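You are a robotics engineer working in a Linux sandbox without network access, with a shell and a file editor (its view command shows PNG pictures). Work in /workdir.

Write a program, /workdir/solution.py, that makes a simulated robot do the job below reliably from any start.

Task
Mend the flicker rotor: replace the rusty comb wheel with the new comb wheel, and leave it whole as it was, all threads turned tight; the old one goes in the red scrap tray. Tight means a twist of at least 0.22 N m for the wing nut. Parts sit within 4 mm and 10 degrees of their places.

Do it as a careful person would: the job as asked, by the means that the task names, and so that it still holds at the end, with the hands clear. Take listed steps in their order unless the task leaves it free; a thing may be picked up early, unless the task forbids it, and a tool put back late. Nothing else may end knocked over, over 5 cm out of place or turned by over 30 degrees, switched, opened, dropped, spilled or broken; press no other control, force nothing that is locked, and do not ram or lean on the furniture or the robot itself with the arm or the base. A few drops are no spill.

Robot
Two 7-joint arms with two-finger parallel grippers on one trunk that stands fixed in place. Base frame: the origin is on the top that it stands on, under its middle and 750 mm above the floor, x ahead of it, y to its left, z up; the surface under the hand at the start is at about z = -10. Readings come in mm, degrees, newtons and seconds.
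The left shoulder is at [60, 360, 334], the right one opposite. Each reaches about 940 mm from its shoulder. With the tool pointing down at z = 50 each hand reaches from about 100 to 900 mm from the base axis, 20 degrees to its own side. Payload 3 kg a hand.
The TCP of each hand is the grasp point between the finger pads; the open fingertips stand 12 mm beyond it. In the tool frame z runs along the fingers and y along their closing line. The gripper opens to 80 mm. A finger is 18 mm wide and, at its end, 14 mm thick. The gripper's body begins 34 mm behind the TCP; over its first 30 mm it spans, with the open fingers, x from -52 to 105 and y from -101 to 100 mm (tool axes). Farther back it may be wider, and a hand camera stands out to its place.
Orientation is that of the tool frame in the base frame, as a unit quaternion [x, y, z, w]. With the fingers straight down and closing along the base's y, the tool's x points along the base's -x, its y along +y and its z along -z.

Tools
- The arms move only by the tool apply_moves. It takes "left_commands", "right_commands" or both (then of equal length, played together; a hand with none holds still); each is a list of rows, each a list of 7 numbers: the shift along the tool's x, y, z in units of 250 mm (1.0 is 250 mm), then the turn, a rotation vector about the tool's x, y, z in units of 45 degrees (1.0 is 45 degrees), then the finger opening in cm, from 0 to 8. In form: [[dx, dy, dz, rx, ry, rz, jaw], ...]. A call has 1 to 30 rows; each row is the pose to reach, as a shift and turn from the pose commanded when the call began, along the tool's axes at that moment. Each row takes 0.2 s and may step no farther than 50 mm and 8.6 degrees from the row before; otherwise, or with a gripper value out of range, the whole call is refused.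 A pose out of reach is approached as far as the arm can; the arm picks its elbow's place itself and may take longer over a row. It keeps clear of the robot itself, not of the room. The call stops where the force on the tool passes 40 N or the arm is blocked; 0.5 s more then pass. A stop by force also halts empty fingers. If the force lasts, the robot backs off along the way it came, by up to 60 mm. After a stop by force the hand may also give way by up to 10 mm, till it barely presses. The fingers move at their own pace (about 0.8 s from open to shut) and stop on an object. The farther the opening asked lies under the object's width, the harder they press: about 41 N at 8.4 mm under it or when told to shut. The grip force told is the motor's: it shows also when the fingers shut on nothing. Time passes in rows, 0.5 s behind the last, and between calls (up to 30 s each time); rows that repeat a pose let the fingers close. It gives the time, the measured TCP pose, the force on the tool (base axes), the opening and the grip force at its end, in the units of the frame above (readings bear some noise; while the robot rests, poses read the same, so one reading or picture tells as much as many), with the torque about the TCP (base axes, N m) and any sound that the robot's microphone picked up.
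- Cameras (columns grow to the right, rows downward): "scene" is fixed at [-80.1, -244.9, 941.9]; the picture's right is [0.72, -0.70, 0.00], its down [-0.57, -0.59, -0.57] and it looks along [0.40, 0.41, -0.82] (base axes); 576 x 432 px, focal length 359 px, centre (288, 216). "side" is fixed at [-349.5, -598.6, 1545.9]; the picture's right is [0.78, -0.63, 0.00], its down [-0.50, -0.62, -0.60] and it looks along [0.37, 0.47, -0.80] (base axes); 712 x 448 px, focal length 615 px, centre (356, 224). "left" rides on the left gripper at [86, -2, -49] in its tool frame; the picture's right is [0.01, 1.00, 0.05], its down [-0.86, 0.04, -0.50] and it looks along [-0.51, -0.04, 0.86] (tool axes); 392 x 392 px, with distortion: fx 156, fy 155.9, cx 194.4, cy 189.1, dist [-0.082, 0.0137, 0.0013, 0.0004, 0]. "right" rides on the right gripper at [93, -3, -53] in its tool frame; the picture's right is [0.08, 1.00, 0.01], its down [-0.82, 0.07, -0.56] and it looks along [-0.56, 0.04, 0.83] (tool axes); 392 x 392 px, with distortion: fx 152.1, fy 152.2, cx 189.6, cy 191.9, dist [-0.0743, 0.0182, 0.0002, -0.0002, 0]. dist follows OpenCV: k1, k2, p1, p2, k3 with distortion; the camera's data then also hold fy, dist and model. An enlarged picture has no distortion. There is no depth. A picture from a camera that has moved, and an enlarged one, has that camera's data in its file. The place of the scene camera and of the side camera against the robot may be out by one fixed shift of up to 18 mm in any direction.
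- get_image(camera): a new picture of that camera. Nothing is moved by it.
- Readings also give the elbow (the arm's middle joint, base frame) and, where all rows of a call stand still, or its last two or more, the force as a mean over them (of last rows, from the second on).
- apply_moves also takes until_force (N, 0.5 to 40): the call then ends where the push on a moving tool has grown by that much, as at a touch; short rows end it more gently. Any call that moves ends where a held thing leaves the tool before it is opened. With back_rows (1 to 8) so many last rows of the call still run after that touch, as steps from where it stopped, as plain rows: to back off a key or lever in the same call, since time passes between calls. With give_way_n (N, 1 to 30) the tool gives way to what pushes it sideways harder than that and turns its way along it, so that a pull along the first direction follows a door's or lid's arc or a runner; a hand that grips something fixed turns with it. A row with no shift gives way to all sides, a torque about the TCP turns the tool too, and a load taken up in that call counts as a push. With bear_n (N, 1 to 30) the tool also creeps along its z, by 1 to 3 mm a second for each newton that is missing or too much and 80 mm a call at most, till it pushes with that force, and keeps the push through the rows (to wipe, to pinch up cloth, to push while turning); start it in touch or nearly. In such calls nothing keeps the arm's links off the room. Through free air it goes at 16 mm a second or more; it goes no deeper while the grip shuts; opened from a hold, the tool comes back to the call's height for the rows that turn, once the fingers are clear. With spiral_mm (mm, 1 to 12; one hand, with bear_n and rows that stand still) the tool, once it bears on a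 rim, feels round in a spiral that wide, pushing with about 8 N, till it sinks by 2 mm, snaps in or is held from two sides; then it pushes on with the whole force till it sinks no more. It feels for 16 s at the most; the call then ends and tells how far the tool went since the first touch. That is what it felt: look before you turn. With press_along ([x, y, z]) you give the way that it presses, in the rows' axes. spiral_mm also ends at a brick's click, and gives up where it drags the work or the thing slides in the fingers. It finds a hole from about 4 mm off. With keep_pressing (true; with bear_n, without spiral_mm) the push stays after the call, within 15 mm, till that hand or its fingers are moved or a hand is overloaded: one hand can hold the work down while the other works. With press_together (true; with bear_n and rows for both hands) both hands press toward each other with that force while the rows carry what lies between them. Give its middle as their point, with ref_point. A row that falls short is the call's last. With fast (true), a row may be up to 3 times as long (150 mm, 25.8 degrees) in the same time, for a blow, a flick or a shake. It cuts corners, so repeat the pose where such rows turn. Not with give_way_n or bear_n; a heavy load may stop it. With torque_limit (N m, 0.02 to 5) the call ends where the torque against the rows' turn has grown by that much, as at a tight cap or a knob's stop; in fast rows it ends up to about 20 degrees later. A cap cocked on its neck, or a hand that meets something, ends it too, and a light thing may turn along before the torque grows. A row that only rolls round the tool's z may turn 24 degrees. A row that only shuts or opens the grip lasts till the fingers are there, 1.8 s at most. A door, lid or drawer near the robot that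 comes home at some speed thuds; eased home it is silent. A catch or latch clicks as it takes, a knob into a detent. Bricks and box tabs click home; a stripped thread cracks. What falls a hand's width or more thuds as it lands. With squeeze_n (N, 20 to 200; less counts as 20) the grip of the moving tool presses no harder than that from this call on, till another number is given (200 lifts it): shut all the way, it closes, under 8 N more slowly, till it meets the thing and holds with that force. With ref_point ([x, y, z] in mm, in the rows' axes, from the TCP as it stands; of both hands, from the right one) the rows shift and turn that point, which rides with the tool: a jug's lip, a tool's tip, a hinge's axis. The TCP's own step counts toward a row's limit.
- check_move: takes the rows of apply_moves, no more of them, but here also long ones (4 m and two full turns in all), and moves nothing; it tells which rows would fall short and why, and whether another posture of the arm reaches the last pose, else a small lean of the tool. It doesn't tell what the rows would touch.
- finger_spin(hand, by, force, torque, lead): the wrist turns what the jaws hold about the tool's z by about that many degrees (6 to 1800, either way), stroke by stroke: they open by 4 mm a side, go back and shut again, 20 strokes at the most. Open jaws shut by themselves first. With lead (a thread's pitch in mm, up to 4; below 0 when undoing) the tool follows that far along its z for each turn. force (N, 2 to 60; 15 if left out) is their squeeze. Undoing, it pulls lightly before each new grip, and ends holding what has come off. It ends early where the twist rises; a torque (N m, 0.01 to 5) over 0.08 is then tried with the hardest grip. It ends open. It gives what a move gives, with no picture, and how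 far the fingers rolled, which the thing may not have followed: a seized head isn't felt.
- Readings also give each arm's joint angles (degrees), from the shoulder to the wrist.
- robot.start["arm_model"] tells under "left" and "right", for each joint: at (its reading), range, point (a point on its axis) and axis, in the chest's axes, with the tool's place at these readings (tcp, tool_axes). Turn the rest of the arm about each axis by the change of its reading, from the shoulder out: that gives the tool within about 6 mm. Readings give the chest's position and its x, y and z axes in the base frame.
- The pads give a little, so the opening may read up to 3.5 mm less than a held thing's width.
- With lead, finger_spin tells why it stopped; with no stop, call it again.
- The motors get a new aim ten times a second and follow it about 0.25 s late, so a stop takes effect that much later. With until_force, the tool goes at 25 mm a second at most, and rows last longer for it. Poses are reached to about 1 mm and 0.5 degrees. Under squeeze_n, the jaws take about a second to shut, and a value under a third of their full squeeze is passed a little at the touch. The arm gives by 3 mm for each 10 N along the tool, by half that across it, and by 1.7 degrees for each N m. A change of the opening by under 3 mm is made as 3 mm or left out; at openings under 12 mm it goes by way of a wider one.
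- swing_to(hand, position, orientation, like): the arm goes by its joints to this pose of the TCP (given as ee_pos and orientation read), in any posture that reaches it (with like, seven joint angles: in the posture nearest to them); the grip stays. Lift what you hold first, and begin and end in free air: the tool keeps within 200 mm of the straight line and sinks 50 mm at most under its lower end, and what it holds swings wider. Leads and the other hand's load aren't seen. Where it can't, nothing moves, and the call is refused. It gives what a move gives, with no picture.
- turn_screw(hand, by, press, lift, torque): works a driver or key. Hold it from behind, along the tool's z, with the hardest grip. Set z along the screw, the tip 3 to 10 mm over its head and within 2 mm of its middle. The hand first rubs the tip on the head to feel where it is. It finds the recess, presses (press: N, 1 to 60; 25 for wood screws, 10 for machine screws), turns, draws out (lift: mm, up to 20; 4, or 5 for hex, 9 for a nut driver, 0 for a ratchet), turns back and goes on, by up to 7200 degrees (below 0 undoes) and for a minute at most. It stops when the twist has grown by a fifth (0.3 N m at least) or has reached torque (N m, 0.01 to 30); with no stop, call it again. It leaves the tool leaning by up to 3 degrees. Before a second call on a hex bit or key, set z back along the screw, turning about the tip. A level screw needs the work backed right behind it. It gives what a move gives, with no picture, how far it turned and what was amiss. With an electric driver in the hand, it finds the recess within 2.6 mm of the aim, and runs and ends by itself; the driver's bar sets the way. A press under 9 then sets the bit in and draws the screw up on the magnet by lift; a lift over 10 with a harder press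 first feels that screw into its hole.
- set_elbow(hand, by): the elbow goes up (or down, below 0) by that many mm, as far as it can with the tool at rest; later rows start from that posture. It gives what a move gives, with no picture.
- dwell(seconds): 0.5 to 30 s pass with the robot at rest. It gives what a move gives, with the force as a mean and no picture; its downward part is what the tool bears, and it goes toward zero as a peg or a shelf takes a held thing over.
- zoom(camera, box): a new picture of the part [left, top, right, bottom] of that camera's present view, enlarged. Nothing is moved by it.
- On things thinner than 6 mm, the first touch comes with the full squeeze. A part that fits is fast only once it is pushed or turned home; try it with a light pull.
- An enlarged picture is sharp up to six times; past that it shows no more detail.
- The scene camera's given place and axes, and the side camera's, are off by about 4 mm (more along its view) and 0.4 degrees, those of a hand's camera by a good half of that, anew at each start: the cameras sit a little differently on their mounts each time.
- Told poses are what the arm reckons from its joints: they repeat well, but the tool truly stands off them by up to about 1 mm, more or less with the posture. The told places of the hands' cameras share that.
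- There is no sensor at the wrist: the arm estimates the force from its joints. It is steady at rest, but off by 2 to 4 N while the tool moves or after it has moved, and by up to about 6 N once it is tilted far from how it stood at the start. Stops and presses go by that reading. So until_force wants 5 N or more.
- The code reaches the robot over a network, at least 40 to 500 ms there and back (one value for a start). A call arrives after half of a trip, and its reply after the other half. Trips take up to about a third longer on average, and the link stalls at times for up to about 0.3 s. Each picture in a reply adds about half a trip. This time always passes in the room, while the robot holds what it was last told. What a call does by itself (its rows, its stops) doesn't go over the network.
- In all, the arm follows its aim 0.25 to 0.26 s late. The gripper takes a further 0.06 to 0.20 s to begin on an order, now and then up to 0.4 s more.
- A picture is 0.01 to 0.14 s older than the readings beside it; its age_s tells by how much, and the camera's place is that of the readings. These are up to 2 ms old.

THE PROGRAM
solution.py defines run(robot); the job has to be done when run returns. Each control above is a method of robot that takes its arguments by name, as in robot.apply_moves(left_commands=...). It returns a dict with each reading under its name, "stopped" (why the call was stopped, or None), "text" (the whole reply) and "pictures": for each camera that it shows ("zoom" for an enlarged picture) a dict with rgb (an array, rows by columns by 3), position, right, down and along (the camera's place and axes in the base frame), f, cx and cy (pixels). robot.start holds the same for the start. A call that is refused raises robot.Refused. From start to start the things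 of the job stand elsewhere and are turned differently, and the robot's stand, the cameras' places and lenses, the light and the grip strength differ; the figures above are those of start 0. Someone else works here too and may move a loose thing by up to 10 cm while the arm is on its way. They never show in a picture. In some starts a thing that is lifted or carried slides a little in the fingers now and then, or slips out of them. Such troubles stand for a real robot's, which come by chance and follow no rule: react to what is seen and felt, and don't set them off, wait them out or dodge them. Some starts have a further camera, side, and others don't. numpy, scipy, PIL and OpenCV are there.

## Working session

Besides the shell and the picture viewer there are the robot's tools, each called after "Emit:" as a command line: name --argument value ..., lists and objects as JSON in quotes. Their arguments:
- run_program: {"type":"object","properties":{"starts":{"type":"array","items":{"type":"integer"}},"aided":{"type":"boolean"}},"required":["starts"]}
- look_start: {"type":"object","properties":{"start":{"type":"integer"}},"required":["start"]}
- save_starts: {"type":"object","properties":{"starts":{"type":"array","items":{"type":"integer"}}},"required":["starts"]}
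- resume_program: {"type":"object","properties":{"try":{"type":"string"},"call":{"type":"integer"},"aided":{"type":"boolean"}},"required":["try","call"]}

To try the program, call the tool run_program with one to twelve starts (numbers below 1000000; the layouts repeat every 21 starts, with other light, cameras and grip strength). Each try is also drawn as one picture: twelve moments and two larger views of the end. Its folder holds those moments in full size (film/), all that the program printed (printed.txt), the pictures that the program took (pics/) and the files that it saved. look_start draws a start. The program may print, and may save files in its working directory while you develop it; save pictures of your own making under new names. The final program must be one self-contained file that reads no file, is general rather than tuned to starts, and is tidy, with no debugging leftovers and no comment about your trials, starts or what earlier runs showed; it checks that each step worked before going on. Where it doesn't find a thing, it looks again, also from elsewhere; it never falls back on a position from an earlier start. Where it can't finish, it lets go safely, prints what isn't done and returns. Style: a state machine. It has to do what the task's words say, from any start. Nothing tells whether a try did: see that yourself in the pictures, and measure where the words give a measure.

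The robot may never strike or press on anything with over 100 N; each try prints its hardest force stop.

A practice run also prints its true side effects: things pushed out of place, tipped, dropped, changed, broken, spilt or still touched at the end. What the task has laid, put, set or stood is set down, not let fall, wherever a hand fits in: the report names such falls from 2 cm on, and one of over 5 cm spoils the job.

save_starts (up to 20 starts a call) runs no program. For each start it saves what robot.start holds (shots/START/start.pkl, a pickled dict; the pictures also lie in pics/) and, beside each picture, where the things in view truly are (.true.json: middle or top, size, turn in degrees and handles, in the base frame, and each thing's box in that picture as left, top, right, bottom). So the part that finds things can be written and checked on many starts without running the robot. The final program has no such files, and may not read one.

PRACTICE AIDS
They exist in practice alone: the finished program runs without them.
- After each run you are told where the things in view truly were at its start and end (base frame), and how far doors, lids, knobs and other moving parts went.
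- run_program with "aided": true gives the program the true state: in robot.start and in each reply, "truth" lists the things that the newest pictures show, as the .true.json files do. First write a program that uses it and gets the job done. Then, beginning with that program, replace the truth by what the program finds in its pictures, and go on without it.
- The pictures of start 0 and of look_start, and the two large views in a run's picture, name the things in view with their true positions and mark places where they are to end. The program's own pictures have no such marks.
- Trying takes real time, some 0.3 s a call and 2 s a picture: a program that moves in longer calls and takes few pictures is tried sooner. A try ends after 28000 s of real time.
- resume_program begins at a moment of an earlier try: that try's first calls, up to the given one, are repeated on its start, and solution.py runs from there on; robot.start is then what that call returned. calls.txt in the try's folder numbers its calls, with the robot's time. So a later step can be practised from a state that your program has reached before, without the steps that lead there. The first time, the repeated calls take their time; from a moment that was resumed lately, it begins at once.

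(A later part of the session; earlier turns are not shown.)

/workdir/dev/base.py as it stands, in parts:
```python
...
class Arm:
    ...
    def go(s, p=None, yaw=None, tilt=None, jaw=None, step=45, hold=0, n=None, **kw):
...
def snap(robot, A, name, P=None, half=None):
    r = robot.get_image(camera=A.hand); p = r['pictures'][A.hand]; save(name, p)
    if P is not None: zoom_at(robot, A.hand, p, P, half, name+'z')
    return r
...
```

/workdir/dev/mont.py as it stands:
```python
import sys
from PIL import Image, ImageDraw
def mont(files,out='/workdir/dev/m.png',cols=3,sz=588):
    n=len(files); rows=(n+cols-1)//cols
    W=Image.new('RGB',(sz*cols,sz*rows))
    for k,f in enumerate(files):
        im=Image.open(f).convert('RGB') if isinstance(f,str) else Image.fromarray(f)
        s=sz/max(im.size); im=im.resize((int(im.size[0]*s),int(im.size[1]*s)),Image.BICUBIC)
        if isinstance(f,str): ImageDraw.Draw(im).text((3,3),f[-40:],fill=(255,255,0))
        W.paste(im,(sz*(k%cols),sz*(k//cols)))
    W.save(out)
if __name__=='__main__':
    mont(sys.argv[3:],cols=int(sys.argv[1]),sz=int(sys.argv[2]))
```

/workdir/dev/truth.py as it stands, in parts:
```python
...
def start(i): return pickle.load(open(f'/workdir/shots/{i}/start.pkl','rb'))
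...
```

```bash
cd /workdir/runs/009_start2; sed -n '/^strokes/,$p' printed.txt | sed -E "s/\(right hand\): the force on the tool changed by as much as was asked/touch/; s/ z \[[^]]*\]//; s/ j7 [-0-9.]*//" | grep -v "^grip 56" | grep -v "200  |" | cut -c1-250 | head -62
```

```text
strokes 11
   truth [([314.0, 140.0, 155.0], 101.0, 1, [143.0, 166.0])]
   truth [([316.0, 139.0, 177.0], 25.0, 1, [166.0, 188.0])]
go [315.  137.  144.8] 200 {'until_force': 6} | t 119.1 [314.6 138.7 154.3] yaw -160.1 F [-0.7, -0.1, 0.8] T [0.18, -0.08, -0.08] w 16.7 30.5 in row 8 touch 
   truth [([316.0, 139.0, 151.0], 24.0, 1, [140.0, 162.0])]
go [314.6 138.7 161.8] 200 {'until_force': 8} | t 120.8 [314.6 138.4 161.3] yaw -160.1 F [-0.4, -0.8, -2.4] T [0.12, 0.03, -0.2] w 16.7 31.2  
go [316.  137.  144.8] 200 {'until_force': 6} | t 123.8 [316.1 137.  154. ] yaw -160.1 F [-1.5, -1.2, 0.7] T [0.2, -0.18, 0.03] w 16.7 30.7 in row 7 touch 
   truth [([318.0, 138.0, 151.0], 25.0, 1, [140.0, 162.0])]
go [316.1 137.  161.8] 200 {'until_force': 8} | t 125.5 [315.2 136.5 162. ] yaw -160.1 F [-2.0, -2.3, -3.5] T [0.23, -0.19, -0.19] w 16.7 31.3  
go [314.  137.  144.8] 200 {'until_force': 6} | t 129.2 [314.  136.  149.2] yaw -160.1 F [1.2, -1.8, 0.6] T [0.3, 0.03, -0.18] w 16.6 31.2 in row 10 touch 
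   truth [([315.0, 137.0, 146.0], 28.0, 0, [135.0, 157.0])]
go [314.  136.  161.8] 200 {'until_force': 8} | t 131.2 [313.7 137.  161.6] yaw -160.1 F [-1.3, -1.2, -1.8] T [0.18, -0.14, -0.16] w 16.6 31.0  
go [315.  138.5 144.8] 200 {'until_force': 6} | t 134.5 [314.8 139.8 154.5] yaw -160.1 F [-1.3, -0.6, -1.5] T [0.07, -0.14, -0.06] w 16.6 31.5 in row 8 touch 
   truth [([316.0, 140.0, 151.0], 28.0, 0, [140.0, 162.0])]
go [314.8 139.8 161.8] 200 {'until_force': 8} | t 136.1 [314.4 139.2 161.5] yaw -160.1 F [0.4, -1.8, -1.5] T [0.25, 0.09, -0.04] w 16.6 30.7  
go [317.  138.  144.8] 200 {'until_force': 6} | t 139.4 [316.9 137.7 154.4] yaw -160.1 F [-0.3, -3.4, -0.5] T [0.39, 0.01, 0.03] w 16.6 31.1 in row 8 touch 
   truth [([318.0, 138.0, 151.0], 28.0, 0, [140.0, 162.0])]
go [316.9 137.7 154.4] 200 {'bear_n': 6, 'spiral_mm': 3} | t 148.1 [313.3 136.1 149.2] yaw -161.6 F [-0.5, -2.3, -1.2] T [0.23, -0.06, 0.07] w 16.4 31.2 in row 4 (right hand): it sank and bears again, or is held from two sides ['the right tool went s
   truth [([315.0, 137.0, 146.0], 32.0, 0, [135.0, 157.0])]
go [313.3 136.1 149.2] 20 {'bear_n': 5, 'torque_limit': 0.45} | t 151.2 [317.  137.2 148.4] yaw 18.1 F [7.3, 4.3, 6.4] T [0.13, -0.03, 0.0] w 15.8 31.0  
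   truth [([315.0, 137.0, 146.0], -140.0, 0, [135.0, 156.0])]
go [317.  137.2 153.4] 18 {'until_force': 6} | t 152.9 [317.  137.2 148.5] yaw 18.1 F [0.1, 1.5, 0.6] T [0.04, 0.01, 0.0] w 15.8 30.6 in row 3 touch 
   truth [([315.0, 137.0, 146.0], -140.0, 0, [135.0, 156.0])]
grip 0 | t 161.5 [314.8 136.3 148.4] yaw -159.9 F [0.6, -2.1, -0.6] T [0.27, 0.01, -0.14] w 15.8 31.0  
go [315.  137.  148.5] 20 {'bear_n': 5, 'torque_limit': 0.45} | t 164.4 [315.4 136.6 147.7] yaw 19.9 F [1.2, -1.8, 4.5] T [0.11, -0.01, -0.15] w 15.8 31.1  
   truth [([315.0, 137.0, 145.0], 41.0, 0, [134.0, 156.0])]
go [315.4 136.6 152.7] 20 {'until_force': 6} | t 166.5 [315.4 136.7 147.7] yaw 19.9 F [0.0, -1.8, 0.9] T [0.16, 0.0, -0.13] w 15.8 31.1 in row 4 touch 
   truth [([315.0, 137.0, 145.0], 41.0, 0, [134.0, 156.0])]
grip 0 | t 175.0 [314.7 136.3 147.3] yaw -159.9 F [-0.3, -3.2, -0.7] T [0.17, -0.14, -0.07] w 15.8 30.6  
go [315.  137.  147.1] 20 {'torque_limit': 0.45} | t 177.3 [315.6 136.9 146.8] yaw 19.7 F [1.6, -1.8, -0.8] T [0.14, -0.2, -0.04] w 15.8 31.0  
   truth [([315.0, 137.0, 144.0], -139.0, 0, [134.0, 155.0])]
grip 0 | t 183.0 [314.9 136.4 147.5] yaw -160.0 F [-0.5, -5.5, -1.7] T [0.34, -0.2, -0.05] w 15.8 30.9  
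go [315.  137.  146.5] 20 {'torque_limit': 0.45} | t 185.3 [315.6 136.8 146.7] yaw 19.9 F [3.3, -2.2, -1.6] T [0.24, -0.08, -0.16] w 15.8 30.8  
   truth [([315.0, 137.0, 144.0], 42.0, 0, [133.0, 155.0])]
grip 0 | t 190.8 [315.  136.5 147. ] yaw -159.9 F [-1.0, -5.7, 1.1] T [0.16, -0.17, -0.08] w 15.8 30.6  
go [315.  137.  145.8] 20 {'torque_limit': 0.45} | t 193.1 [315.5 136.6 146.3] yaw 19.6 F [3.2, -2.2, 0.6] T [0.24, -0.02, -0.07] w 15.8 30.9  
   truth [([315.0, 137.0, 143.0], -138.0, 0, [132.0, 154.0])]
grip 0 | t 198.8 [314.7 136.7 145.4] yaw -160.0 F [-1.2, -3.1, 0.2] T [0.03, -0.2, -0.07] w 15.8 30.6  
go [315.  137.  145.2] 20 {'torque_limit': 0.45} | t 201.2 [315.8 136.7 145. ] yaw 19.6 F [3.1, -2.7, 0.1] T [0.25, -0.21, -0.12] w 15.8 31.6  
   truth [([315.0, 137.0, 143.0], 41.0, 0, [132.0, 153.0])]
grip 0 | t 207.3 [314.8 136.4 145.1] yaw -159.8 F [0.2, -2.8, 0.1] T [0.12, -0.01, -0.11] w 15.8 31.1  
go [315.  137.  144.6] 20 {'torque_limit': 0.45} | t 209.6 [315.6 136.8 144.8] yaw 19.8 F [0.7, -1.7, -0.9] T [0.32, -0.19, -0.12] w 15.8 30.8  
   truth [([315.0, 137.0, 142.0], -138.0, 0, [131.0, 153.0])]
grip 0 | t 215.0 [314.9 136.5 144.6] yaw -159.9 F [-0.2, -5.8, 0.1] T [0.32, -0.09, -0.2] w 15.8 31.3  
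go [315. 137. 144.] 20 {'torque_limit': 0.45} | t 217.3 [315.5 136.7 144. ] yaw 19.7 F [2.7, -2.5, -0.5] T [0.2, -0.02, -0.14] w 15.8 31.3  
   truth [([315.0, 137.0, 141.0], 42.0, 0, [131.0, 152.0])]
grip 0 | t 222.6 [314.7 136.5 144.1] yaw -160.0 F [-1.7, -4.6, -1.1] T [0.19, -0.22, -0.1] w 15.8 30.7  
go [315.  137.  143.4] 20 {'torque_limit': 0.45} | t 224.9 [315.6 136.8 143.4] yaw 19.7 F [4.1, -1.2, -0.1] T [0.09, -0.03, -0.18] w 15.8 31.1  
   truth [([315.0, 137.0, 141.0], -138.0, 0, [130.0, 152.0])]
grip 0 | t 230.4 [314.8 136.4 143.4] yaw -159.7 F [-2.0, -3.9, 1.3] T [0.17, -0.29, -0.13] w 15.8 30.5  
go [315.  137.  142.7] 20 {'torque_limit': 0.45} | t 233.1 [315.4 136.9 142.7] yaw 20.0 F [2.8, -3.0, -1.3] T [0.18, -0.11, -0.05] w 15.8 30.9  
   truth [([315.0, 137.0, 140.0], 45.0, 0, [129.0, 151.0])]
grip 0 | t 239.0 [315.  136.5 143.1] yaw -160.0 F [0.1, -3.0, -1.0] T [0.07, -0.07, -0.12] w 15.8 30.8  
go [315.  137.  142.1] 20 {'torque_limit': 0.45} | t 240.3 [314.4 136.7 142.8] yaw 167.4 F [-3.1, -1.7, -0.5] T [0.15, -0.24, 0.33] w 16.0 30.0 in row 3 (right hand): the torque grew by the amount asked 
   truth [([315.0, 137.0, 140.0], 15.0, 0, [129.0, 151.0])]
dwell | t 242.3 [314.5 136.7 142.8] yaw 166.8 F [-3.7, -1.1, -1.7] T [0.1, -0.19, 0.15] w 16.0 30.6  
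   truth [([315.0, 137.0, 140.0], 15.0, 0, [129.0, 151.0])]
grip 0 | t 245.3 [315.2 136.8 142.6] yaw 166.3 F [-0.2, -3.0, -0.8] T [0.19, -0.09, -0.11] w 16.0 31.2  
go [315.  137.  142.7] 147 {'torque_limit': 0.45} | t 248.4 [315.1 136.8 142.6] yaw 160.7 F [-1.0, -0.8, 0.0] T [0.21, -0.15, -0.11] w 16.6 31.2 in row 8 (right hand): the torque grew by the amount asked 
   truth [([315.0, 137.0, 140.0], 15.0, 0, [129.0, 151.0])]
   truth [([315.0, 137.0, 140.0], 15.0, 0, [129.0, 151.0])]
go [315. 137. 220.] 161  | t 251.5 [314.9 137.  220.1] yaw 160.7 F [-0.4, -2.9, -1.3] T [0.31, -0.06, -0.24] w 55.6 0.1  
```

```bash
cd /workdir; cat dev/base.py > solution.py; cat >> solution.py <<'E'
def run(robot):
    T = robot.start['truth']
    get = lambda n: [t for t in T if t['name'] == n]
    L = Arm(robot, 'left'); A = Arm(robot, 'right')
    L.go([*L.cp[:2], 450]); L.go([300, 700, 450], 30)
    A.go([370, -180, 340], 0, 30)
    r = snap(robot, A, 's0', [300, -180, 0], 240); T = T + r['truth']
    A.go([370, 160, 340], 0, 30)
    r = snap(robot, A, 's1', [300, 160, 0], 240); T = T + r['truth']
    pickle.dump(T, open('truth.pkl', 'wb'))
    c = np.array(get('end disc')[0]['centre'])
    new = np.array([t for t in get('comb wheel') if t['centre'][2] < 25][0]['centre'])
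    A.go(c+[0,0,200], 30, 0)
    for k, (yaw, lean) in enumerate([(0,0),(90,0),(180,0),(250,0),(160,30),(90,30)]):
        A.go(c+[0,0,60], yaw, lean)
        snap(robot, A, 'r%d' % k, c-[0,0,8], 58)
    A.go(c+[0,0,110], 90, 30)
    A.go([*new[:2], 230], 100, 30)
    snap(robot, A, 'n0', new, 130)
E
```

```text
(no output)
```

Emit:
run_program --starts '[0,3,4,7,8,10,15,17]' --aided true

```text
start 0: the program ran to its end; ended at 33 s after 31 calls; force stops 0; side effects: none; picture: runs/010_start0/film.png
truly, at the start (base frame, mm): comb wheel middle [299.0, 188.0, 55.0], turned -87.0 degrees; comb wheel middle [331.0, 344.0, -2.0], turned 99.0 degrees; comb wheel middle [299.0, 188.0, 109.0], turned -87.0 degrees; end disc middle [299.0, 188.0, 119.0], turned -87.0 degrees; wing nut middle [299.0, 188.0, 134.0], turned 78.0 degrees; rusty comb wheel middle [299.0, 188.0, 82.0], turned -87.0 degrees; red scrap tray inside top [197.0, -105.0, -5.0], turned -113.0 degrees; leaflet middle [553.0, 273.0, 117.0], turned -83.0 degrees; flicker case middle [571.0, 692.0, 98.0], turned -98.0 degrees
truly, at the end (base frame, mm): comb wheel middle [299.0, 188.0, 55.0], turned -87.0 degrees; comb wheel middle [331.0, 344.0, -2.0], turned 99.0 degrees; comb wheel middle [299.0, 188.0, 109.0], turned -87.0 degrees; end disc middle [299.0, 188.0, 119.0], turned -87.0 degrees; wing nut middle [299.0, 188.0, 134.0], turned 78.0 degrees; rusty comb wheel middle [299.0, 188.0, 82.0], turned -87.0 degrees; red scrap tray inside top [197.0, -105.0, -5.0], turned -113.0 degrees; leaflet middle [553.0, 273.0, 117.0], turned -83.0 degrees; red scrap tray middle [197.0, -105.0, 7.0], turned -113.0 degrees
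go [385.8 579.7 450. ] -0  | t 0.9 [385.5 579.9 449.8] yaw -0.1 z [0.11 0.23] F [0.1, 0.5, -1.1] T [0.12, 0.16, -0.12] w 80.0 0.0 j7 -32.7  
go [300. 700. 450.] 30  | t 3.2 [300.7 699.3 450.1] yaw 30.0 z [0.08 0.14] F [-0.2, 0.1, 0.3] T [0.07, 0.06, -0.01] w 80.0 0.0 j7 -20.1  
go [ 370. -180.  340.] 0  | t 5.6 [ 369.3 -179.8  340.3] yaw -0.1 z [-28.57   0.14] F [-2.9, -0.4, 0.2] T [0.29, -0.28, -0.02] w 80.0 0.2 j7 21.4  
go [370. 160. 340.] 0  | t 9.7 [371.  160.1 340.2] yaw -0.3 z [-28.57   0.06] F [-4.2, -4.2, -1.1] T [0.48, -0.24, -0.44] w 80.0 0.0 j7 50.5  
go [299. 188. 319.] 30  | t 12.6 [299.9 188.  319.4] yaw 30.0 z [-0.08 -0.14] F [1.2, -0.4, -0.7] T [0.1, 0.0, -0.4] w 80.0 0.0 j7 38.7  
go [299. 188. 179.] 0  | t 14.2 [299.3 187.2 178.7] yaw -0.0 z [-0.23 -0.23] F [-2.1, -1.2, 1.1] T [0.2, -0.38, -0.16] w 80.0 0.1 j7 70.0  
go [299. 188. 179.] 90  | t 17.5 [298.8 188.5 179.9] yaw 90.2 z [-0.08 -0.08] F [-2.2, 0.4, 0.0] T [0.13, -0.25, -0.27] w 80.0 0.0 j7 -15.1  
go [299. 188. 179.] 180  | t 20.2 [298.9 188.4 178.8] yaw -179.7 z [-0.23 -0.  ] F [-1.2, -1.2, -1.4] T [0.27, -0.09, -0.13] w 80.0 0.1 j7 -99.3  
go [299. 188. 179.] 250  | t 22.7 [298.9 188.3 179. ] yaw -109.6 z [ 0.07 -0.09] F [0.0, -0.3, -0.2] T [0.27, -0.12, -0.32] w 80.0 0.1 j7 -163.5  
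go [299. 188. 179.] 160  | t 26.9 [299.2 188.6 179. ] yaw 163.6 z [26.29 -7.6 ] F [0.8, 1.9, -0.5] T [0.04, -0.23, -0.26] w 80.0 0.1 j7 -57.9  
go [299. 188. 179.] 90  | t 28.8 [299.2 188.7 179.1] yaw 163.2 z [26.24 -7.79] F [1.1, 1.4, -0.6] T [-0.03, -0.13, -0.28] w 80.0 0.0 j7 -57.7  
go [299. 188. 229.] 90  | t 31.0 [300.  187.7 229.3] yaw 163.2 z [26.36 -7.69] F [0.3, 2.4, -1.7] T [-0.17, 0.05, -0.4] w 80.0 0.1 j7 -62.5  
go [331. 344. 230.] 100  | t 31.9 [277.7 199.7 229.4] yaw 164.7 z [26.5  -7.15] F [1.3, 1.6, -0.5] T [-0.03, 0.05, -0.21] w 80.0 0.0 j7 -61.7

start 3: the program crashed; ended at 0 s after 1 calls; force stops 0; side effects: none; picture: runs/010_start3/film.png
truly, at the start (base frame, mm): comb wheel middle [227.0, 55.0, 54.0], turned -95.0 degrees; comb wheel middle [186.0, 197.0, -2.0], turned 11.0 degrees; comb wheel middle [227.0, 55.0, 107.0], turned -95.0 degrees; end disc middle [227.0, 55.0, 117.0], turned -95.0 degrees; wing nut middle [227.0, 55.0, 131.0], turned -95.0 degrees; rusty comb wheel middle [227.0, 55.0, 81.0], turned -95.0 degrees; red scrap tray inside top [294.0, -257.0, -6.0], turned -82.0 degrees; leaflet middle [527.0, 88.0, 126.0], turned -95.0 degrees; red scrap tray middle [294.0, -257.0, 4.0], turned -82.0 degrees; flicker case middle [526.0, 518.0, 89.0], turned -59.0 degrees
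truly, at the end (base frame, mm): comb wheel middle [227.0, 55.0, 54.0], turned -95.0 degrees; comb wheel middle [186.0, 197.0, -2.0], turned 11.0 degrees; comb wheel middle [227.0, 55.0, 107.0], turned -95.0 degrees; end disc middle [227.0, 55.0, 117.0], turned -95.0 degrees; wing nut middle [227.0, 55.0, 131.0], turned -95.0 degrees; rusty comb wheel middle [227.0, 55.0, 81.0], turned -95.0 degrees; red scrap tray inside top [294.0, -257.0, -6.0], turned -82.0 degrees; leaflet middle [527.0, 88.0, 126.0], turned -95.0 degrees; red scrap tray middle [294.0, -257.0, 4.0], turned -82.0 degrees; flicker case middle [526.0, 518.0, 89.0], turned -59.0 degrees
Traceback (most recent call last):
  File "solution.py", line 84, in run
    L.go([*L.cp[:2], 450]); L.go([300, 700, 450], 30)
    ~~~~^^^^^^^^^^^^^^^^^^
  File "solution.py", line 56, in go
    r = s.rows(rows, 'go %s %.0f %s' % (np.round(p,1), yaw, kw or ''), **kw)
  File "solution.py", line 35, in rows
    Arm.last = s.robot.apply_moves(**{s.hand+'_commands': s.fmt(rows)}, **kw)
               ~~~~~~~~~~~~~~~~~~~^^^^^^^^^^^^^^^^^^^^^^^^^^^^^^^^^^^^^^^^^^^
Refused: 8.01 is not a number from 0 to 8

start 4: the program crashed; ended at 0 s after 1 calls; force stops 0; side effects: none; picture: runs/010_start4/film.png
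truly, at the start (base frame, mm): comb wheel middle [354.0, 39.0, 67.0], turned -98.0 degrees; comb wheel middle [189.0, 219.0, 7.0], turned 62.0 degrees; brass spacer middle [354.0, 39.0, 109.0], turned -98.0 degrees; comb wheel middle [354.0, 39.0, 123.0], turned -98.0 degrees; end disc middle [354.0, 39.0, 134.0], turned -98.0 degrees; wing nut middle [354.0, 39.0, 148.0], turned 98.0 degrees; rusty comb wheel middle [354.0, 39.0, 95.0], turned -98.0 degrees; red scrap tray inside top [218.0, -228.0, 3.0], turned -105.0 degrees; flicker case middle [706.0, 492.0, 107.0], turned -41.0 degrees; leaflet middle [538.0, 45.0, 127.0], turned -92.0 degrees
truly, at the end (base frame, mm): comb wheel middle [354.0, 39.0, 67.0], turned -98.0 degrees; comb wheel middle [189.0, 219.0, 7.0], turned 62.0 degrees; brass spacer middle [354.0, 39.0, 109.0], turned -98.0 degrees; comb wheel middle [354.0, 39.0, 123.0], turned -98.0 degrees; end disc middle [354.0, 39.0, 134.0], turned -98.0 degrees; wing nut middle [354.0, 39.0, 148.0], turned 98.0 degrees; rusty comb wheel middle [354.0, 39.0, 95.0], turned -98.0 degrees; red scrap tray inside top [218.0, -228.0, 3.0], turned -105.0 degrees; flicker case middle [706.0, 492.0, 107.0], turned -41.0 degrees; leaflet middle [538.0, 45.0, 127.0], turned -92.0 degrees
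Traceback (most recent call last):
  File "solution.py", line 84, in run
    L.go([*L.cp[:2], 450]); L.go([300, 700, 450], 30)
    ~~~~^^^^^^^^^^^^^^^^^^
  File "solution.py", line 56, in go
    r = s.rows(rows, 'go %s %.0f %s' % (np.round(p,1), yaw, kw or ''), **kw)
  File "solution.py", line 35, in rows
    Arm.last = s.robot.apply_moves(**{s.hand+'_commands': s.fmt(rows)}, **kw)
               ~~~~~~~~~~~~~~~~~~~^^^^^^^^^^^^^^^^^^^^^^^^^^^^^^^^^^^^^^^^^^^
Refused: 8.01 is not a number from 0 to 8

start 7: the program ran to its end; ended at 34 s after 31 calls; force stops 0; side effects: none; picture: runs/010_start7/film.png
truly, at the start (base frame, mm): comb wheel middle [233.0, 149.0, 65.0], turned -81.0 degrees; brass spacer middle [233.0, 149.0, 79.0], turned -81.0 degrees; comb wheel middle [77.0, 209.0, 5.0], turned -132.0 degrees; brass spacer middle [233.0, 149.0, 107.0], turned -81.0 degrees; comb wheel middle [233.0, 149.0, 121.0], turned -81.0 degrees; end disc middle [233.0, 149.0, 132.0], turned -81.0 degrees; wing nut middle [233.0, 149.0, 147.0], turned -37.0 degrees; rusty comb wheel middle [233.0, 149.0, 93.0], turned -81.0 degrees; red scrap tray inside top [208.0, -135.0, 1.0], turned -78.0 degrees; leaflet middle [448.0, 189.0, 136.0], turned -92.0 degrees; flicker case middle [396.0, 681.0, 108.0], turned -53.0 degrees
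truly, at the end (base frame, mm): comb wheel middle [233.0, 149.0, 65.0], turned -81.0 degrees; brass spacer middle [233.0, 149.0, 79.0], turned -81.0 degrees; comb wheel middle [77.0, 209.0, 5.0], turned -132.0 degrees; brass spacer middle [233.0, 149.0, 107.0], turned -81.0 degrees; comb wheel middle [233.0, 149.0, 121.0], turned -81.0 degrees; end disc middle [233.0, 149.0, 132.0], turned -81.0 degrees; wing nut middle [233.0, 149.0, 147.0], turned -37.0 degrees; rusty comb wheel middle [233.0, 149.0, 93.0], turned -81.0 degrees; red scrap tray inside top [208.0, -135.0, 1.0], turned -78.0 degrees; red scrap tray middle [208.0, -135.0, 12.0], turned -78.0 degrees; leaflet middle [448.0, 189.0, 136.0], turned -92.0 degrees; flicker case middle [396.0, 681.0, 108.0], turned -53.0 degrees
go [415.1 434.5 450. ] 0  | t 1.1 [414.6 434.9 450.7] yaw 0.0 z [0.11 0.  ] F [-0.8, 2.0, -1.2] T [-0.26, -0.03, -0.16] w 80.0 0.1 j7 -11.0  
go [300. 700. 450.] 30  | t 4.0 [300.3 699.4 450. ] yaw 30.2 z [0.19 0.17] F [-1.0, 0.5, -0.1] T [-0.18, -0.1, -0.25] w 80.0 0.0 j7 -14.6  
go [ 370. -180.  340.] 0  | t 6.4 [ 369.5 -180.4  340.2] yaw 0.2 z [-28.67   0.3 ] F [1.1, -0.3, 1.8] T [0.25, 0.19, 0.08] w 80.0 0.0 j7 20.8  
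go [370. 160. 340.] 0  | t 10.5 [370.1 159.7 340.4] yaw 0.2 z [-28.76   0.08] F [1.0, -1.1, 1.0] T [0.15, 0.17, -0.07] w 80.0 0.1 j7 50.3  
go [233. 149. 332.] 30  | t 13.4 [233.2 148.1 332.6] yaw 30.2 z [0.11 0.03] F [0.7, 0.2, -0.8] T [0.18, 0.18, 0.14] w 80.0 0.1 j7 40.4  
go [233. 149. 192.] 0  | t 15.1 [233.4 148.2 192.8] yaw 0.2 z [ 0.   -0.23] F [0.9, -0.2, -0.4] T [-0.05, 0.2, 0.1] w 80.0 0.0 j7 74.8  
go [233. 149. 192.] 90  | t 17.7 [233.4 148.1 193. ] yaw 90.3 z [-0.08 -0.08] F [-0.8, 0.0, 0.0] T [-0.11, -0.07, -0.06] w 80.0 0.1 j7 -14.2  
go [233. 149. 192.] 180  | t 21.1 [232.9 148.5 193.3] yaw -180.0 z [-0.23  0.11] F [1.2, -0.7, -0.4] T [-0.02, 0.22, 0.04] w 80.0 0.1 j7 -101.7  
go [233. 149. 192.] 250  | t 23.6 [232.6 149.2 193. ] yaw -109.6 z [-0.16  0.03] F [0.4, 0.5, 0.0] T [-0.06, 0.16, 0.22] w 80.0 0.1 j7 -168.9  
go [233. 149. 192.] 160  | t 27.7 [232.9 148.9 192.4] yaw 162.5 z [26.65 -8.48] F [-0.2, 1.9, -1.0] T [-0.14, 0.03, -0.15] w 80.0 0.0 j7 -53.0  
go [233. 149. 192.] 90  | t 29.6 [233.2 148.8 192.5] yaw 162.0 z [26.47 -8.7 ] F [0.2, 2.0, -0.5] T [-0.17, 0.02, -0.12] w 80.0 0.1 j7 -52.6  
go [233. 149. 242.] 90  | t 31.7 [233.  148.3 243.3] yaw 161.8 z [26.46 -8.73] F [0.2, 1.9, -0.6] T [-0.22, 0.09, -0.19] w 80.0 0.1 j7 -58.5  
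go [ 77. 209. 230.] 100  | t 33.3 [128.5  19.2 231.8] yaw 172.1 z [27.87 -3.57] F [-0.9, 2.6, -0.4] T [0.01, 0.18, -0.11] w 80.0 0.2 j7 -65.8

start 8: the program crashed; ended at 0 s after 1 calls; force stops 0; side effects: none; picture: runs/010_start8/film.png
truly, at the start (base frame, mm): comb wheel middle [341.0, 170.0, 54.0], turned -95.0 degrees; comb wheel middle [224.0, 179.0, -2.0], turned 103.0 degrees; comb wheel middle [341.0, 170.0, 106.0], turned -95.0 degrees; end disc middle [341.0, 170.0, 116.0], turned -95.0 degrees; wing nut middle [341.0, 170.0, 129.0], turned -95.0 degrees; rusty comb wheel middle [341.0, 170.0, 80.0], turned -95.0 degrees; red scrap tray inside top [311.0, -169.0, -6.0], turned -129.0 degrees; leaflet middle [547.0, 186.0, 130.0], turned -101.0 degrees
truly, at the end (base frame, mm): comb wheel middle [341.0, 170.0, 54.0], turned -95.0 degrees; comb wheel middle [224.0, 179.0, -2.0], turned 103.0 degrees; comb wheel middle [341.0, 170.0, 106.0], turned -95.0 degrees; end disc middle [341.0, 170.0, 116.0], turned -95.0 degrees; wing nut middle [341.0, 170.0, 129.0], turned -95.0 degrees; rusty comb wheel middle [341.0, 170.0, 80.0], turned -95.0 degrees; red scrap tray inside top [311.0, -169.0, -6.0], turned -129.0 degrees; leaflet middle [547.0, 186.0, 130.0], turned -101.0 degrees
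Traceback (most recent call last):
  File "solution.py", line 84, in run
    L.go([*L.cp[:2], 450]); L.go([300, 700, 450], 30)
    ~~~~^^^^^^^^^^^^^^^^^^
  File "solution.py", line 56, in go
    r = s.rows(rows, 'go %s %.0f %s' % (np.round(p,1), yaw, kw or ''), **kw)
  File "solution.py", line 35, in rows
    Arm.last = s.robot.apply_moves(**{s.hand+'_commands': s.fmt(rows)}, **kw)
               ~~~~~~~~~~~~~~~~~~~^^^^^^^^^^^^^^^^^^^^^^^^^^^^^^^^^^^^^^^^^^^
Refused: 8.01 is not a number from 0 to 8

start 10: the program ran to its end; ended at 38 s after 31 calls; force stops 0; side effects: none; picture: runs/010_start10/film.png
truly, at the start (base frame, mm): comb wheel middle [315.0, -46.0, 60.0], turned -92.0 degrees; comb wheel middle [336.0, 236.0, 5.0], turned -103.0 degrees; comb wheel middle [315.0, -46.0, 112.0], turned -92.0 degrees; end disc middle [315.0, -46.0, 122.0], turned -92.0 degrees; wing nut middle [315.0, -46.0, 136.0], turned 5.0 degrees; rusty comb wheel middle [315.0, -46.0, 86.0], turned -92.0 degrees; red scrap tray inside top [270.0, -299.0, 1.0], turned -48.0 degrees; leaflet middle [547.0, -145.0, 129.0], turned -94.0 degrees; red scrap tray middle [270.0, -299.0, 12.0], turned -48.0 degrees
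truly, at the end (base frame, mm): comb wheel middle [315.0, -46.0, 60.0], turned -92.0 degrees; comb wheel middle [336.0, 236.0, 5.0], turned -103.0 degrees; comb wheel middle [315.0, -46.0, 112.0], turned -92.0 degrees; end disc middle [315.0, -46.0, 122.0], turned -92.0 degrees; wing nut middle [315.0, -46.0, 136.0], turned 5.0 degrees; rusty comb wheel middle [315.0, -46.0, 86.0], turned -92.0 degrees; red scrap tray inside top [270.0, -299.0, 1.0], turned -48.0 degrees; flicker case middle [625.0, 495.0, 100.0], turned -72.0 degrees
go [659.1 134.1 450. ] -0  | t 1.3 [658.9 134.3 449.6] yaw -0.1 z [0. 0.] F [0.6, 2.0, 0.2] T [-0.22, 0.08, 0.15] w 80.0 0.1 j7 21.3  
go [300. 700. 450.] 30  | t 5.9 [299.9 699.2 449.7] yaw 30.0 z [0.11 0.03] F [1.6, 1.3, 1.1] T [-0.19, 0.04, 0.09] w 80.0 0.0 j7 -9.0  
go [ 370. -180.  340.] 0  | t 7.6 [ 369.8 -179.8  339.4] yaw -0.0 z [-28.47  -0.11] F [0.0, 0.6, 1.9] T [0.13, 0.06, 0.02] w 80.0 0.0 j7 18.1  
go [370. 160. 340.] 0  | t 11.6 [370.8 158.2 340. ] yaw -0.1 z [-28.57   0.03] F [-0.8, 0.5, 0.7] T [0.06, -0.15, -0.23] w 80.0 0.0 j7 53.6  
go [315. -46. 322.] 30  | t 15.1 [315.6 -45.5 322.2] yaw 30.2 z [-0.14  0.08] F [0.7, 0.5, 0.2] T [0.17, -0.02, -0.04] w 80.0 0.0 j7 11.0  
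go [315. -46. 182.] 0  | t 16.7 [314.9 -45.2 181.7] yaw -0.1 z [-0.23  0.23] F [0.3, 0.4, 1.6] T [0.18, 0.28, 0.04] w 80.0 0.0 j7 43.2  
go [315. -46. 182.] 90  | t 19.9 [315.3 -46.1 182.1] yaw 89.8 z [-0.08  0.24] F [0.2, 1.8, 0.7] T [0.04, 0.04, -0.11] w 80.0 0.0 j7 -44.2  
go [315. -46. 182.] 180  | t 22.3 [315.2 -45.8 181.8] yaw -179.5 z [0.11 0.23] F [-0.6, -0.1, -0.7] T [0.2, -0.04, -0.04] w 80.0 0.2 j7 -132.3  
go [315. -46. 182.] 250  | t 24.9 [315.3 -45.6 181.8] yaw -109.8 z [0.19 0.13] F [-1.0, -0.8, -0.9] T [0.2, 0.09, -0.04] w 80.0 0.1 j7 -200.4  
go [315. -46. 182.] 160  | t 29.0 [314.6 -45.9 181.8] yaw 159.8 z [27.11 -9.99] F [-1.2, -0.2, -1.4] T [0.32, -0.21, 0.11] w 80.0 0.0 j7 -73.7  
go [315. -46. 182.] 90  | t 32.5 [315.  -46.2 182.2] yaw 90.0 z [  0.18 -28.8 ] F [0.0, -0.3, -0.3] T [0.03, 0.15, -0.14] w 80.0 0.0 j7 -13.9  
go [315. -46. 232.] 90  | t 34.5 [315.4 -46.1 231.9] yaw 90.0 z [  0.08 -28.72] F [-2.1, -1.8, -0.4] T [0.52, -0.15, 0.01] w 80.0 0.1 j7 -30.0  
go [336. 236. 230.] 100  | t 37.0 [336.1 236.  229.6] yaw 99.7 z [  4.82 -28.26] F [0.1, -0.1, -0.7] T [0.27, 0.01, -0.07] w 80.0 0.0 j7 -13.8

start 15: the program ran to its end; ended at 36 s after 31 calls; force stops 0; side effects: none; picture: runs/010_start15/film.png
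truly, at the start (base frame, mm): comb wheel middle [274.0, -15.0, 58.0], turned -101.0 degrees; comb wheel middle [255.0, 259.0, -2.0], turned 115.0 degrees; comb wheel middle [274.0, -15.0, 113.0], turned -101.0 degrees; end disc middle [274.0, -15.0, 124.0], turned -101.0 degrees; wing nut middle [274.0, -15.0, 139.0], turned 109.0 degrees; rusty comb wheel middle [274.0, -15.0, 85.0], turned -101.0 degrees; red scrap tray inside top [190.0, -218.0, -6.0], turned -106.0 degrees; leaflet middle [529.0, 59.0, 120.0], turned -109.0 degrees; flicker case middle [638.0, 472.0, 99.0], turned -117.0 degrees
truly, at the end (base frame, mm): comb wheel middle [274.0, -15.0, 58.0], turned -101.0 degrees; comb wheel middle [255.0, 259.0, -2.0], turned 115.0 degrees; brass spacer middle [274.0, -15.0, 99.0], turned -101.0 degrees; comb wheel middle [274.0, -15.0, 113.0], turned -101.0 degrees; end disc middle [274.0, -15.0, 124.0], turned -101.0 degrees; wing nut middle [274.0, -15.0, 139.0], turned 109.0 degrees; rusty comb wheel middle [274.0, -15.0, 85.0], turned -101.0 degrees; red scrap tray inside top [190.0, -218.0, -6.0], turned -106.0 degrees; leaflet middle [529.0, 59.0, 120.0], turned -109.0 degrees
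go [634.5 255.2 450. ] 0  | t 0.8 [634.4 255.  450.3] yaw 0.1 z [-0.11 -0.  ] F [-0.4, 1.5, 2.8] T [0.23, -0.11, 0.01] w 79.9 0.0 j7 10.7  
go [300. 700. 450.] 30  | t 4.9 [301.1 699.3 451.6] yaw 29.7 z [-0.28  0.16] F [-0.5, 0.9, 2.2] T [0.07, -0.1, 0.02] w 79.9 0.0 j7 -12.2  
go [ 370. -180.  340.] 0  | t 6.9 [ 369.9 -179.8  339.6] yaw -0.2 z [-28.47   0.17] F [-0.6, 1.1, 0.2] T [-0.16, 0.04, -0.04] w 79.9 0.1 j7 18.9  
go [370. 160. 340.] 0  | t 10.8 [370.9 159.5 340.2] yaw -0.3 z [-28.57   0.2 ] F [-0.8, 2.3, 1.2] T [-0.39, -0.18, 0.03] w 79.9 0.0 j7 53.1  
go [274. -15. 324.] 30  | t 14.4 [273.8 -14.3 324. ] yaw 30.0 z [ 0.14 -0.08] F [-0.7, 0.1, 0.7] T [-0.01, -0.11, 0.02] w 79.9 0.1 j7 18.4  
go [274. -15. 184.] 0  | t 15.9 [274.4 -14.1 184.1] yaw -0.0 z [-0.11 -0.11] F [-0.5, 0.8, 0.1] T [-0.16, -0.03, 0.18] w 79.9 0.1 j7 50.4  
go [274. -15. 184.] 90  | t 18.4 [274.4 -14.1 183.5] yaw 90.1 z [-0.08 -0.08] F [0.9, -0.1, 0.4] T [-0.03, 0.08, 0.12] w 79.9 0.0 j7 -36.9  
go [274. -15. 184.] 180  | t 20.8 [274.2 -14.  183.3] yaw -179.7 z [ 0.12 -0.23] F [-0.4, 0.4, 0.3] T [-0.09, -0.01, 0.14] w 79.9 0.1 j7 -124.6  
go [274. -15. 184.] 250  | t 23.2 [274.2 -14.  183.8] yaw -109.8 z [-0.09 -0.07] F [1.2, 0.5, -0.1] T [-0.16, 0.1, 0.09] w 79.9 0.1 j7 -193.6  
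go [274. -15. 184.] 160  | t 27.1 [274.7 -14.1 184.3] yaw 159.7 z [26.79 -9.96] F [0.0, 1.5, -2.9] T [-0.18, -0.12, 0.15] w 79.9 0.0 j7 -65.0  
go [274. -15. 184.] 90  | t 30.6 [274.1 -14.6 183.9] yaw 89.6 z [ -0.08 -28.65] F [-1.4, 0.1, -2.2] T [-0.24, -0.11, 0.32] w 79.9 0.2 j7 -13.0  
go [274. -15. 234.] 90  | t 32.5 [274.7 -14.1 234.1] yaw 89.9 z [ -0.1  -28.56] F [-1.7, 0.8, -1.1] T [-0.27, -0.27, 0.19] w 79.9 0.1 j7 -20.2  
go [255. 259. 230.] 100  | t 34.9 [257.  234.8 230.4] yaw 99.2 z [  4.55 -28.31] F [-1.9, -1.3, -0.9] T [-0.05, -0.27, 0.29] w 79.9 0.0 j7 -7.0

start 17: the program ran to its end; ended at 26 s after 31 calls; force stops 0; side effects: none; picture: runs/010_start17/film.png
truly, at the start (base frame, mm): comb wheel middle [239.0, 99.0, 56.0], turned -85.0 degrees; comb wheel middle [334.0, 104.0, 0.0], turned 79.0 degrees; comb wheel middle [239.0, 99.0, 108.0], turned -85.0 degrees; end disc middle [239.0, 99.0, 118.0], turned -85.0 degrees; wing nut middle [239.0, 99.0, 133.0], turned -173.0 degrees; rusty comb wheel middle [239.0, 99.0, 82.0], turned -85.0 degrees; red scrap tray inside top [216.0, -128.0, -3.0], turned -70.0 degrees; leaflet middle [530.0, 134.0, 118.0], turned -90.0 degrees
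truly, at the end (base frame, mm): comb wheel middle [239.0, 99.0, 56.0], turned -85.0 degrees; brass spacer middle [239.0, 99.0, 69.0], turned -85.0 degrees; comb wheel middle [334.0, 104.0, 0.0], turned 79.0 degrees; brass spacer middle [239.0, 99.0, 95.0], turned -85.0 degrees; comb wheel middle [239.0, 99.0, 108.0], turned -85.0 degrees; end disc middle [239.0, 99.0, 118.0], turned -85.0 degrees; wing nut middle [239.0, 99.0, 133.0], turned -173.0 degrees; rusty comb wheel middle [239.0, 99.0, 82.0], turned -85.0 degrees; red scrap tray inside top [216.0, -128.0, -3.0], turned -70.0 degrees; leaflet middle [530.0, 134.0, 118.0], turned -90.0 degrees; red scrap tray middle [216.0, -128.0, 7.0], turned -70.0 degrees; flicker case middle [457.0, 649.0, 100.0], turned -116.0 degrees
go [485.9 260.8 450. ] 0  | t 1.2 [485.2 261.1 450.8] yaw 0.0 z [0.11 0.  ] F [-0.7, -0.3, -0.2] T [-0.21, -0.05, -0.04] w 80.0 0.1 j7 11.2  ['head pan, tilt: [-9.9, 57.6]']
go [300. 700. 450.] 30  | t 4.7 [300.3 699.9 450.6] yaw 30.1 z [0.3 0.2] F [-1.4, -0.4, 1.0] T [-0.29, -0.24, -0.05] w 80.0 0.2 j7 -11.0  ['head pan, tilt: [-9.9, 57.6]']
go [ 370. -180.  340.] 0  | t 6.2 [ 370.  -179.6  339.8] yaw -0.3 z [-28.57   0.06] F [1.0, -0.4, 0.6] T [0.13, 0.05, 0.2] w 80.0 0.1 j7 20.3  ['head pan, tilt: [-9.9, 57.6]']
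go [370. 160. 340.] 0  | t 8.7 [369.2 161.  340.6] yaw -0.1 z [-28.67  -0.22] F [1.3, 0.0, 0.2] T [0.05, 0.15, -0.03] w 80.0 0.1 j7 52.0  ['head pan, tilt: [-9.9, 57.6]']
go [239.  99. 318.] 30  | t 10.7 [238.6  98.8 317.9] yaw 30.3 z [0.33 0.09] F [0.6, 0.3, 0.1] T [-0.01, -0.07, 0.06] w 80.0 0.0 j7 35.0  ['head pan, tilt: [-9.9, 57.6]']
go [239.  99. 178.] 0  | t 12.1 [238.9  99.  178.3] yaw 0.1 z [-0.11 -0.11] F [1.1, 0.6, 0.1] T [-0.07, 0.04, -0.01] w 80.0 0.0 j7 71.5  ['head pan, tilt: [-9.9, 57.6]']
go [239.  99. 178.] 90  | t 13.8 [239.3  99.1 177.9] yaw 90.3 z [-0.08 -0.24] F [1.5, 0.6, -0.6] T [-0.02, 0.18, -0.03] w 80.0 0.1 j7 -17.8  ['head pan, tilt: [-9.9, 57.6]']
go [239.  99. 178.] 180  | t 15.4 [239.3  99.3 177.9] yaw -179.4 z [ 0.23 -0.23] F [1.3, 1.0, -0.5] T [-0.08, 0.07, -0.08] w 80.0 0.1 j7 -106.7  ['head pan, tilt: [-9.9, 57.6]']
go [239.  99. 178.] 250  | t 17.1 [238.3  98.8 177.6] yaw -109.6 z [-0.07  0.09] F [1.1, -0.8, 0.4] T [-0.04, 0.11, -0.02] w 80.0 0.2 j7 -175.8  ['head pan, tilt: [-9.9, 57.6]']
go [239.  99. 178.] 160  | t 20.4 [238.8  98.8 178.3] yaw 159.8 z [26.92 -9.84] F [0.7, 1.3, -1.6] T [-0.2, -0.03, -0.08] w 80.0 0.2 j7 -49.2  ['head pan, tilt: [-9.9, 57.6]']
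go [239.  99. 178.] 90  | t 23.0 [239.3  98.9 177.4] yaw 90.0 z [ -0.26 -28.56] F [0.0, 0.7, 0.3] T [-0.09, -0.02, -0.01] w 80.0 0.0 j7 -5.9  ['head pan, tilt: [-9.9, 57.6]']
go [239.  99. 228.] 90  | t 24.3 [238.6  98.6 228.2] yaw 90.3 z [ -0.09 -28.5 ] F [0.4, 0.6, -0.4] T [-0.16, 0.15, -0.1] w 80.0 0.0 j7 -8.5  ['head pan, tilt: [-9.9, 57.6]']
go [334. 104. 230.] 100  | t 25.4 [334.5 103.9 230.3] yaw 100.1 z [  4.68 -28.33] F [-1.4, 0.2, -0.2] T [-0.01, -0.16, 0.01] w 80.0 0.0 j7 -21.9  ['head pan, tilt: [-9.9, 57.6]']
```

```bash
cd /workdir/runs; python3 /workdir/dev/mont.py 4 440 010_start0/s0.png 010_start0/s1.png 010_start0/s1z.png 010_start0/film/11*.png 010_start7/s0.png 010_start7/s1.png 010_start7/s1z.png 010_start7/film/11*.png 010_start17/s0.png 010_start17/s1.png 010_start17/s1z.png 010_start17/film/11*.png 010_start10/s0.png 010_start10/s1.png 010_start15/s0.png 010_start15/film/11*
```

```text
(no output)
```

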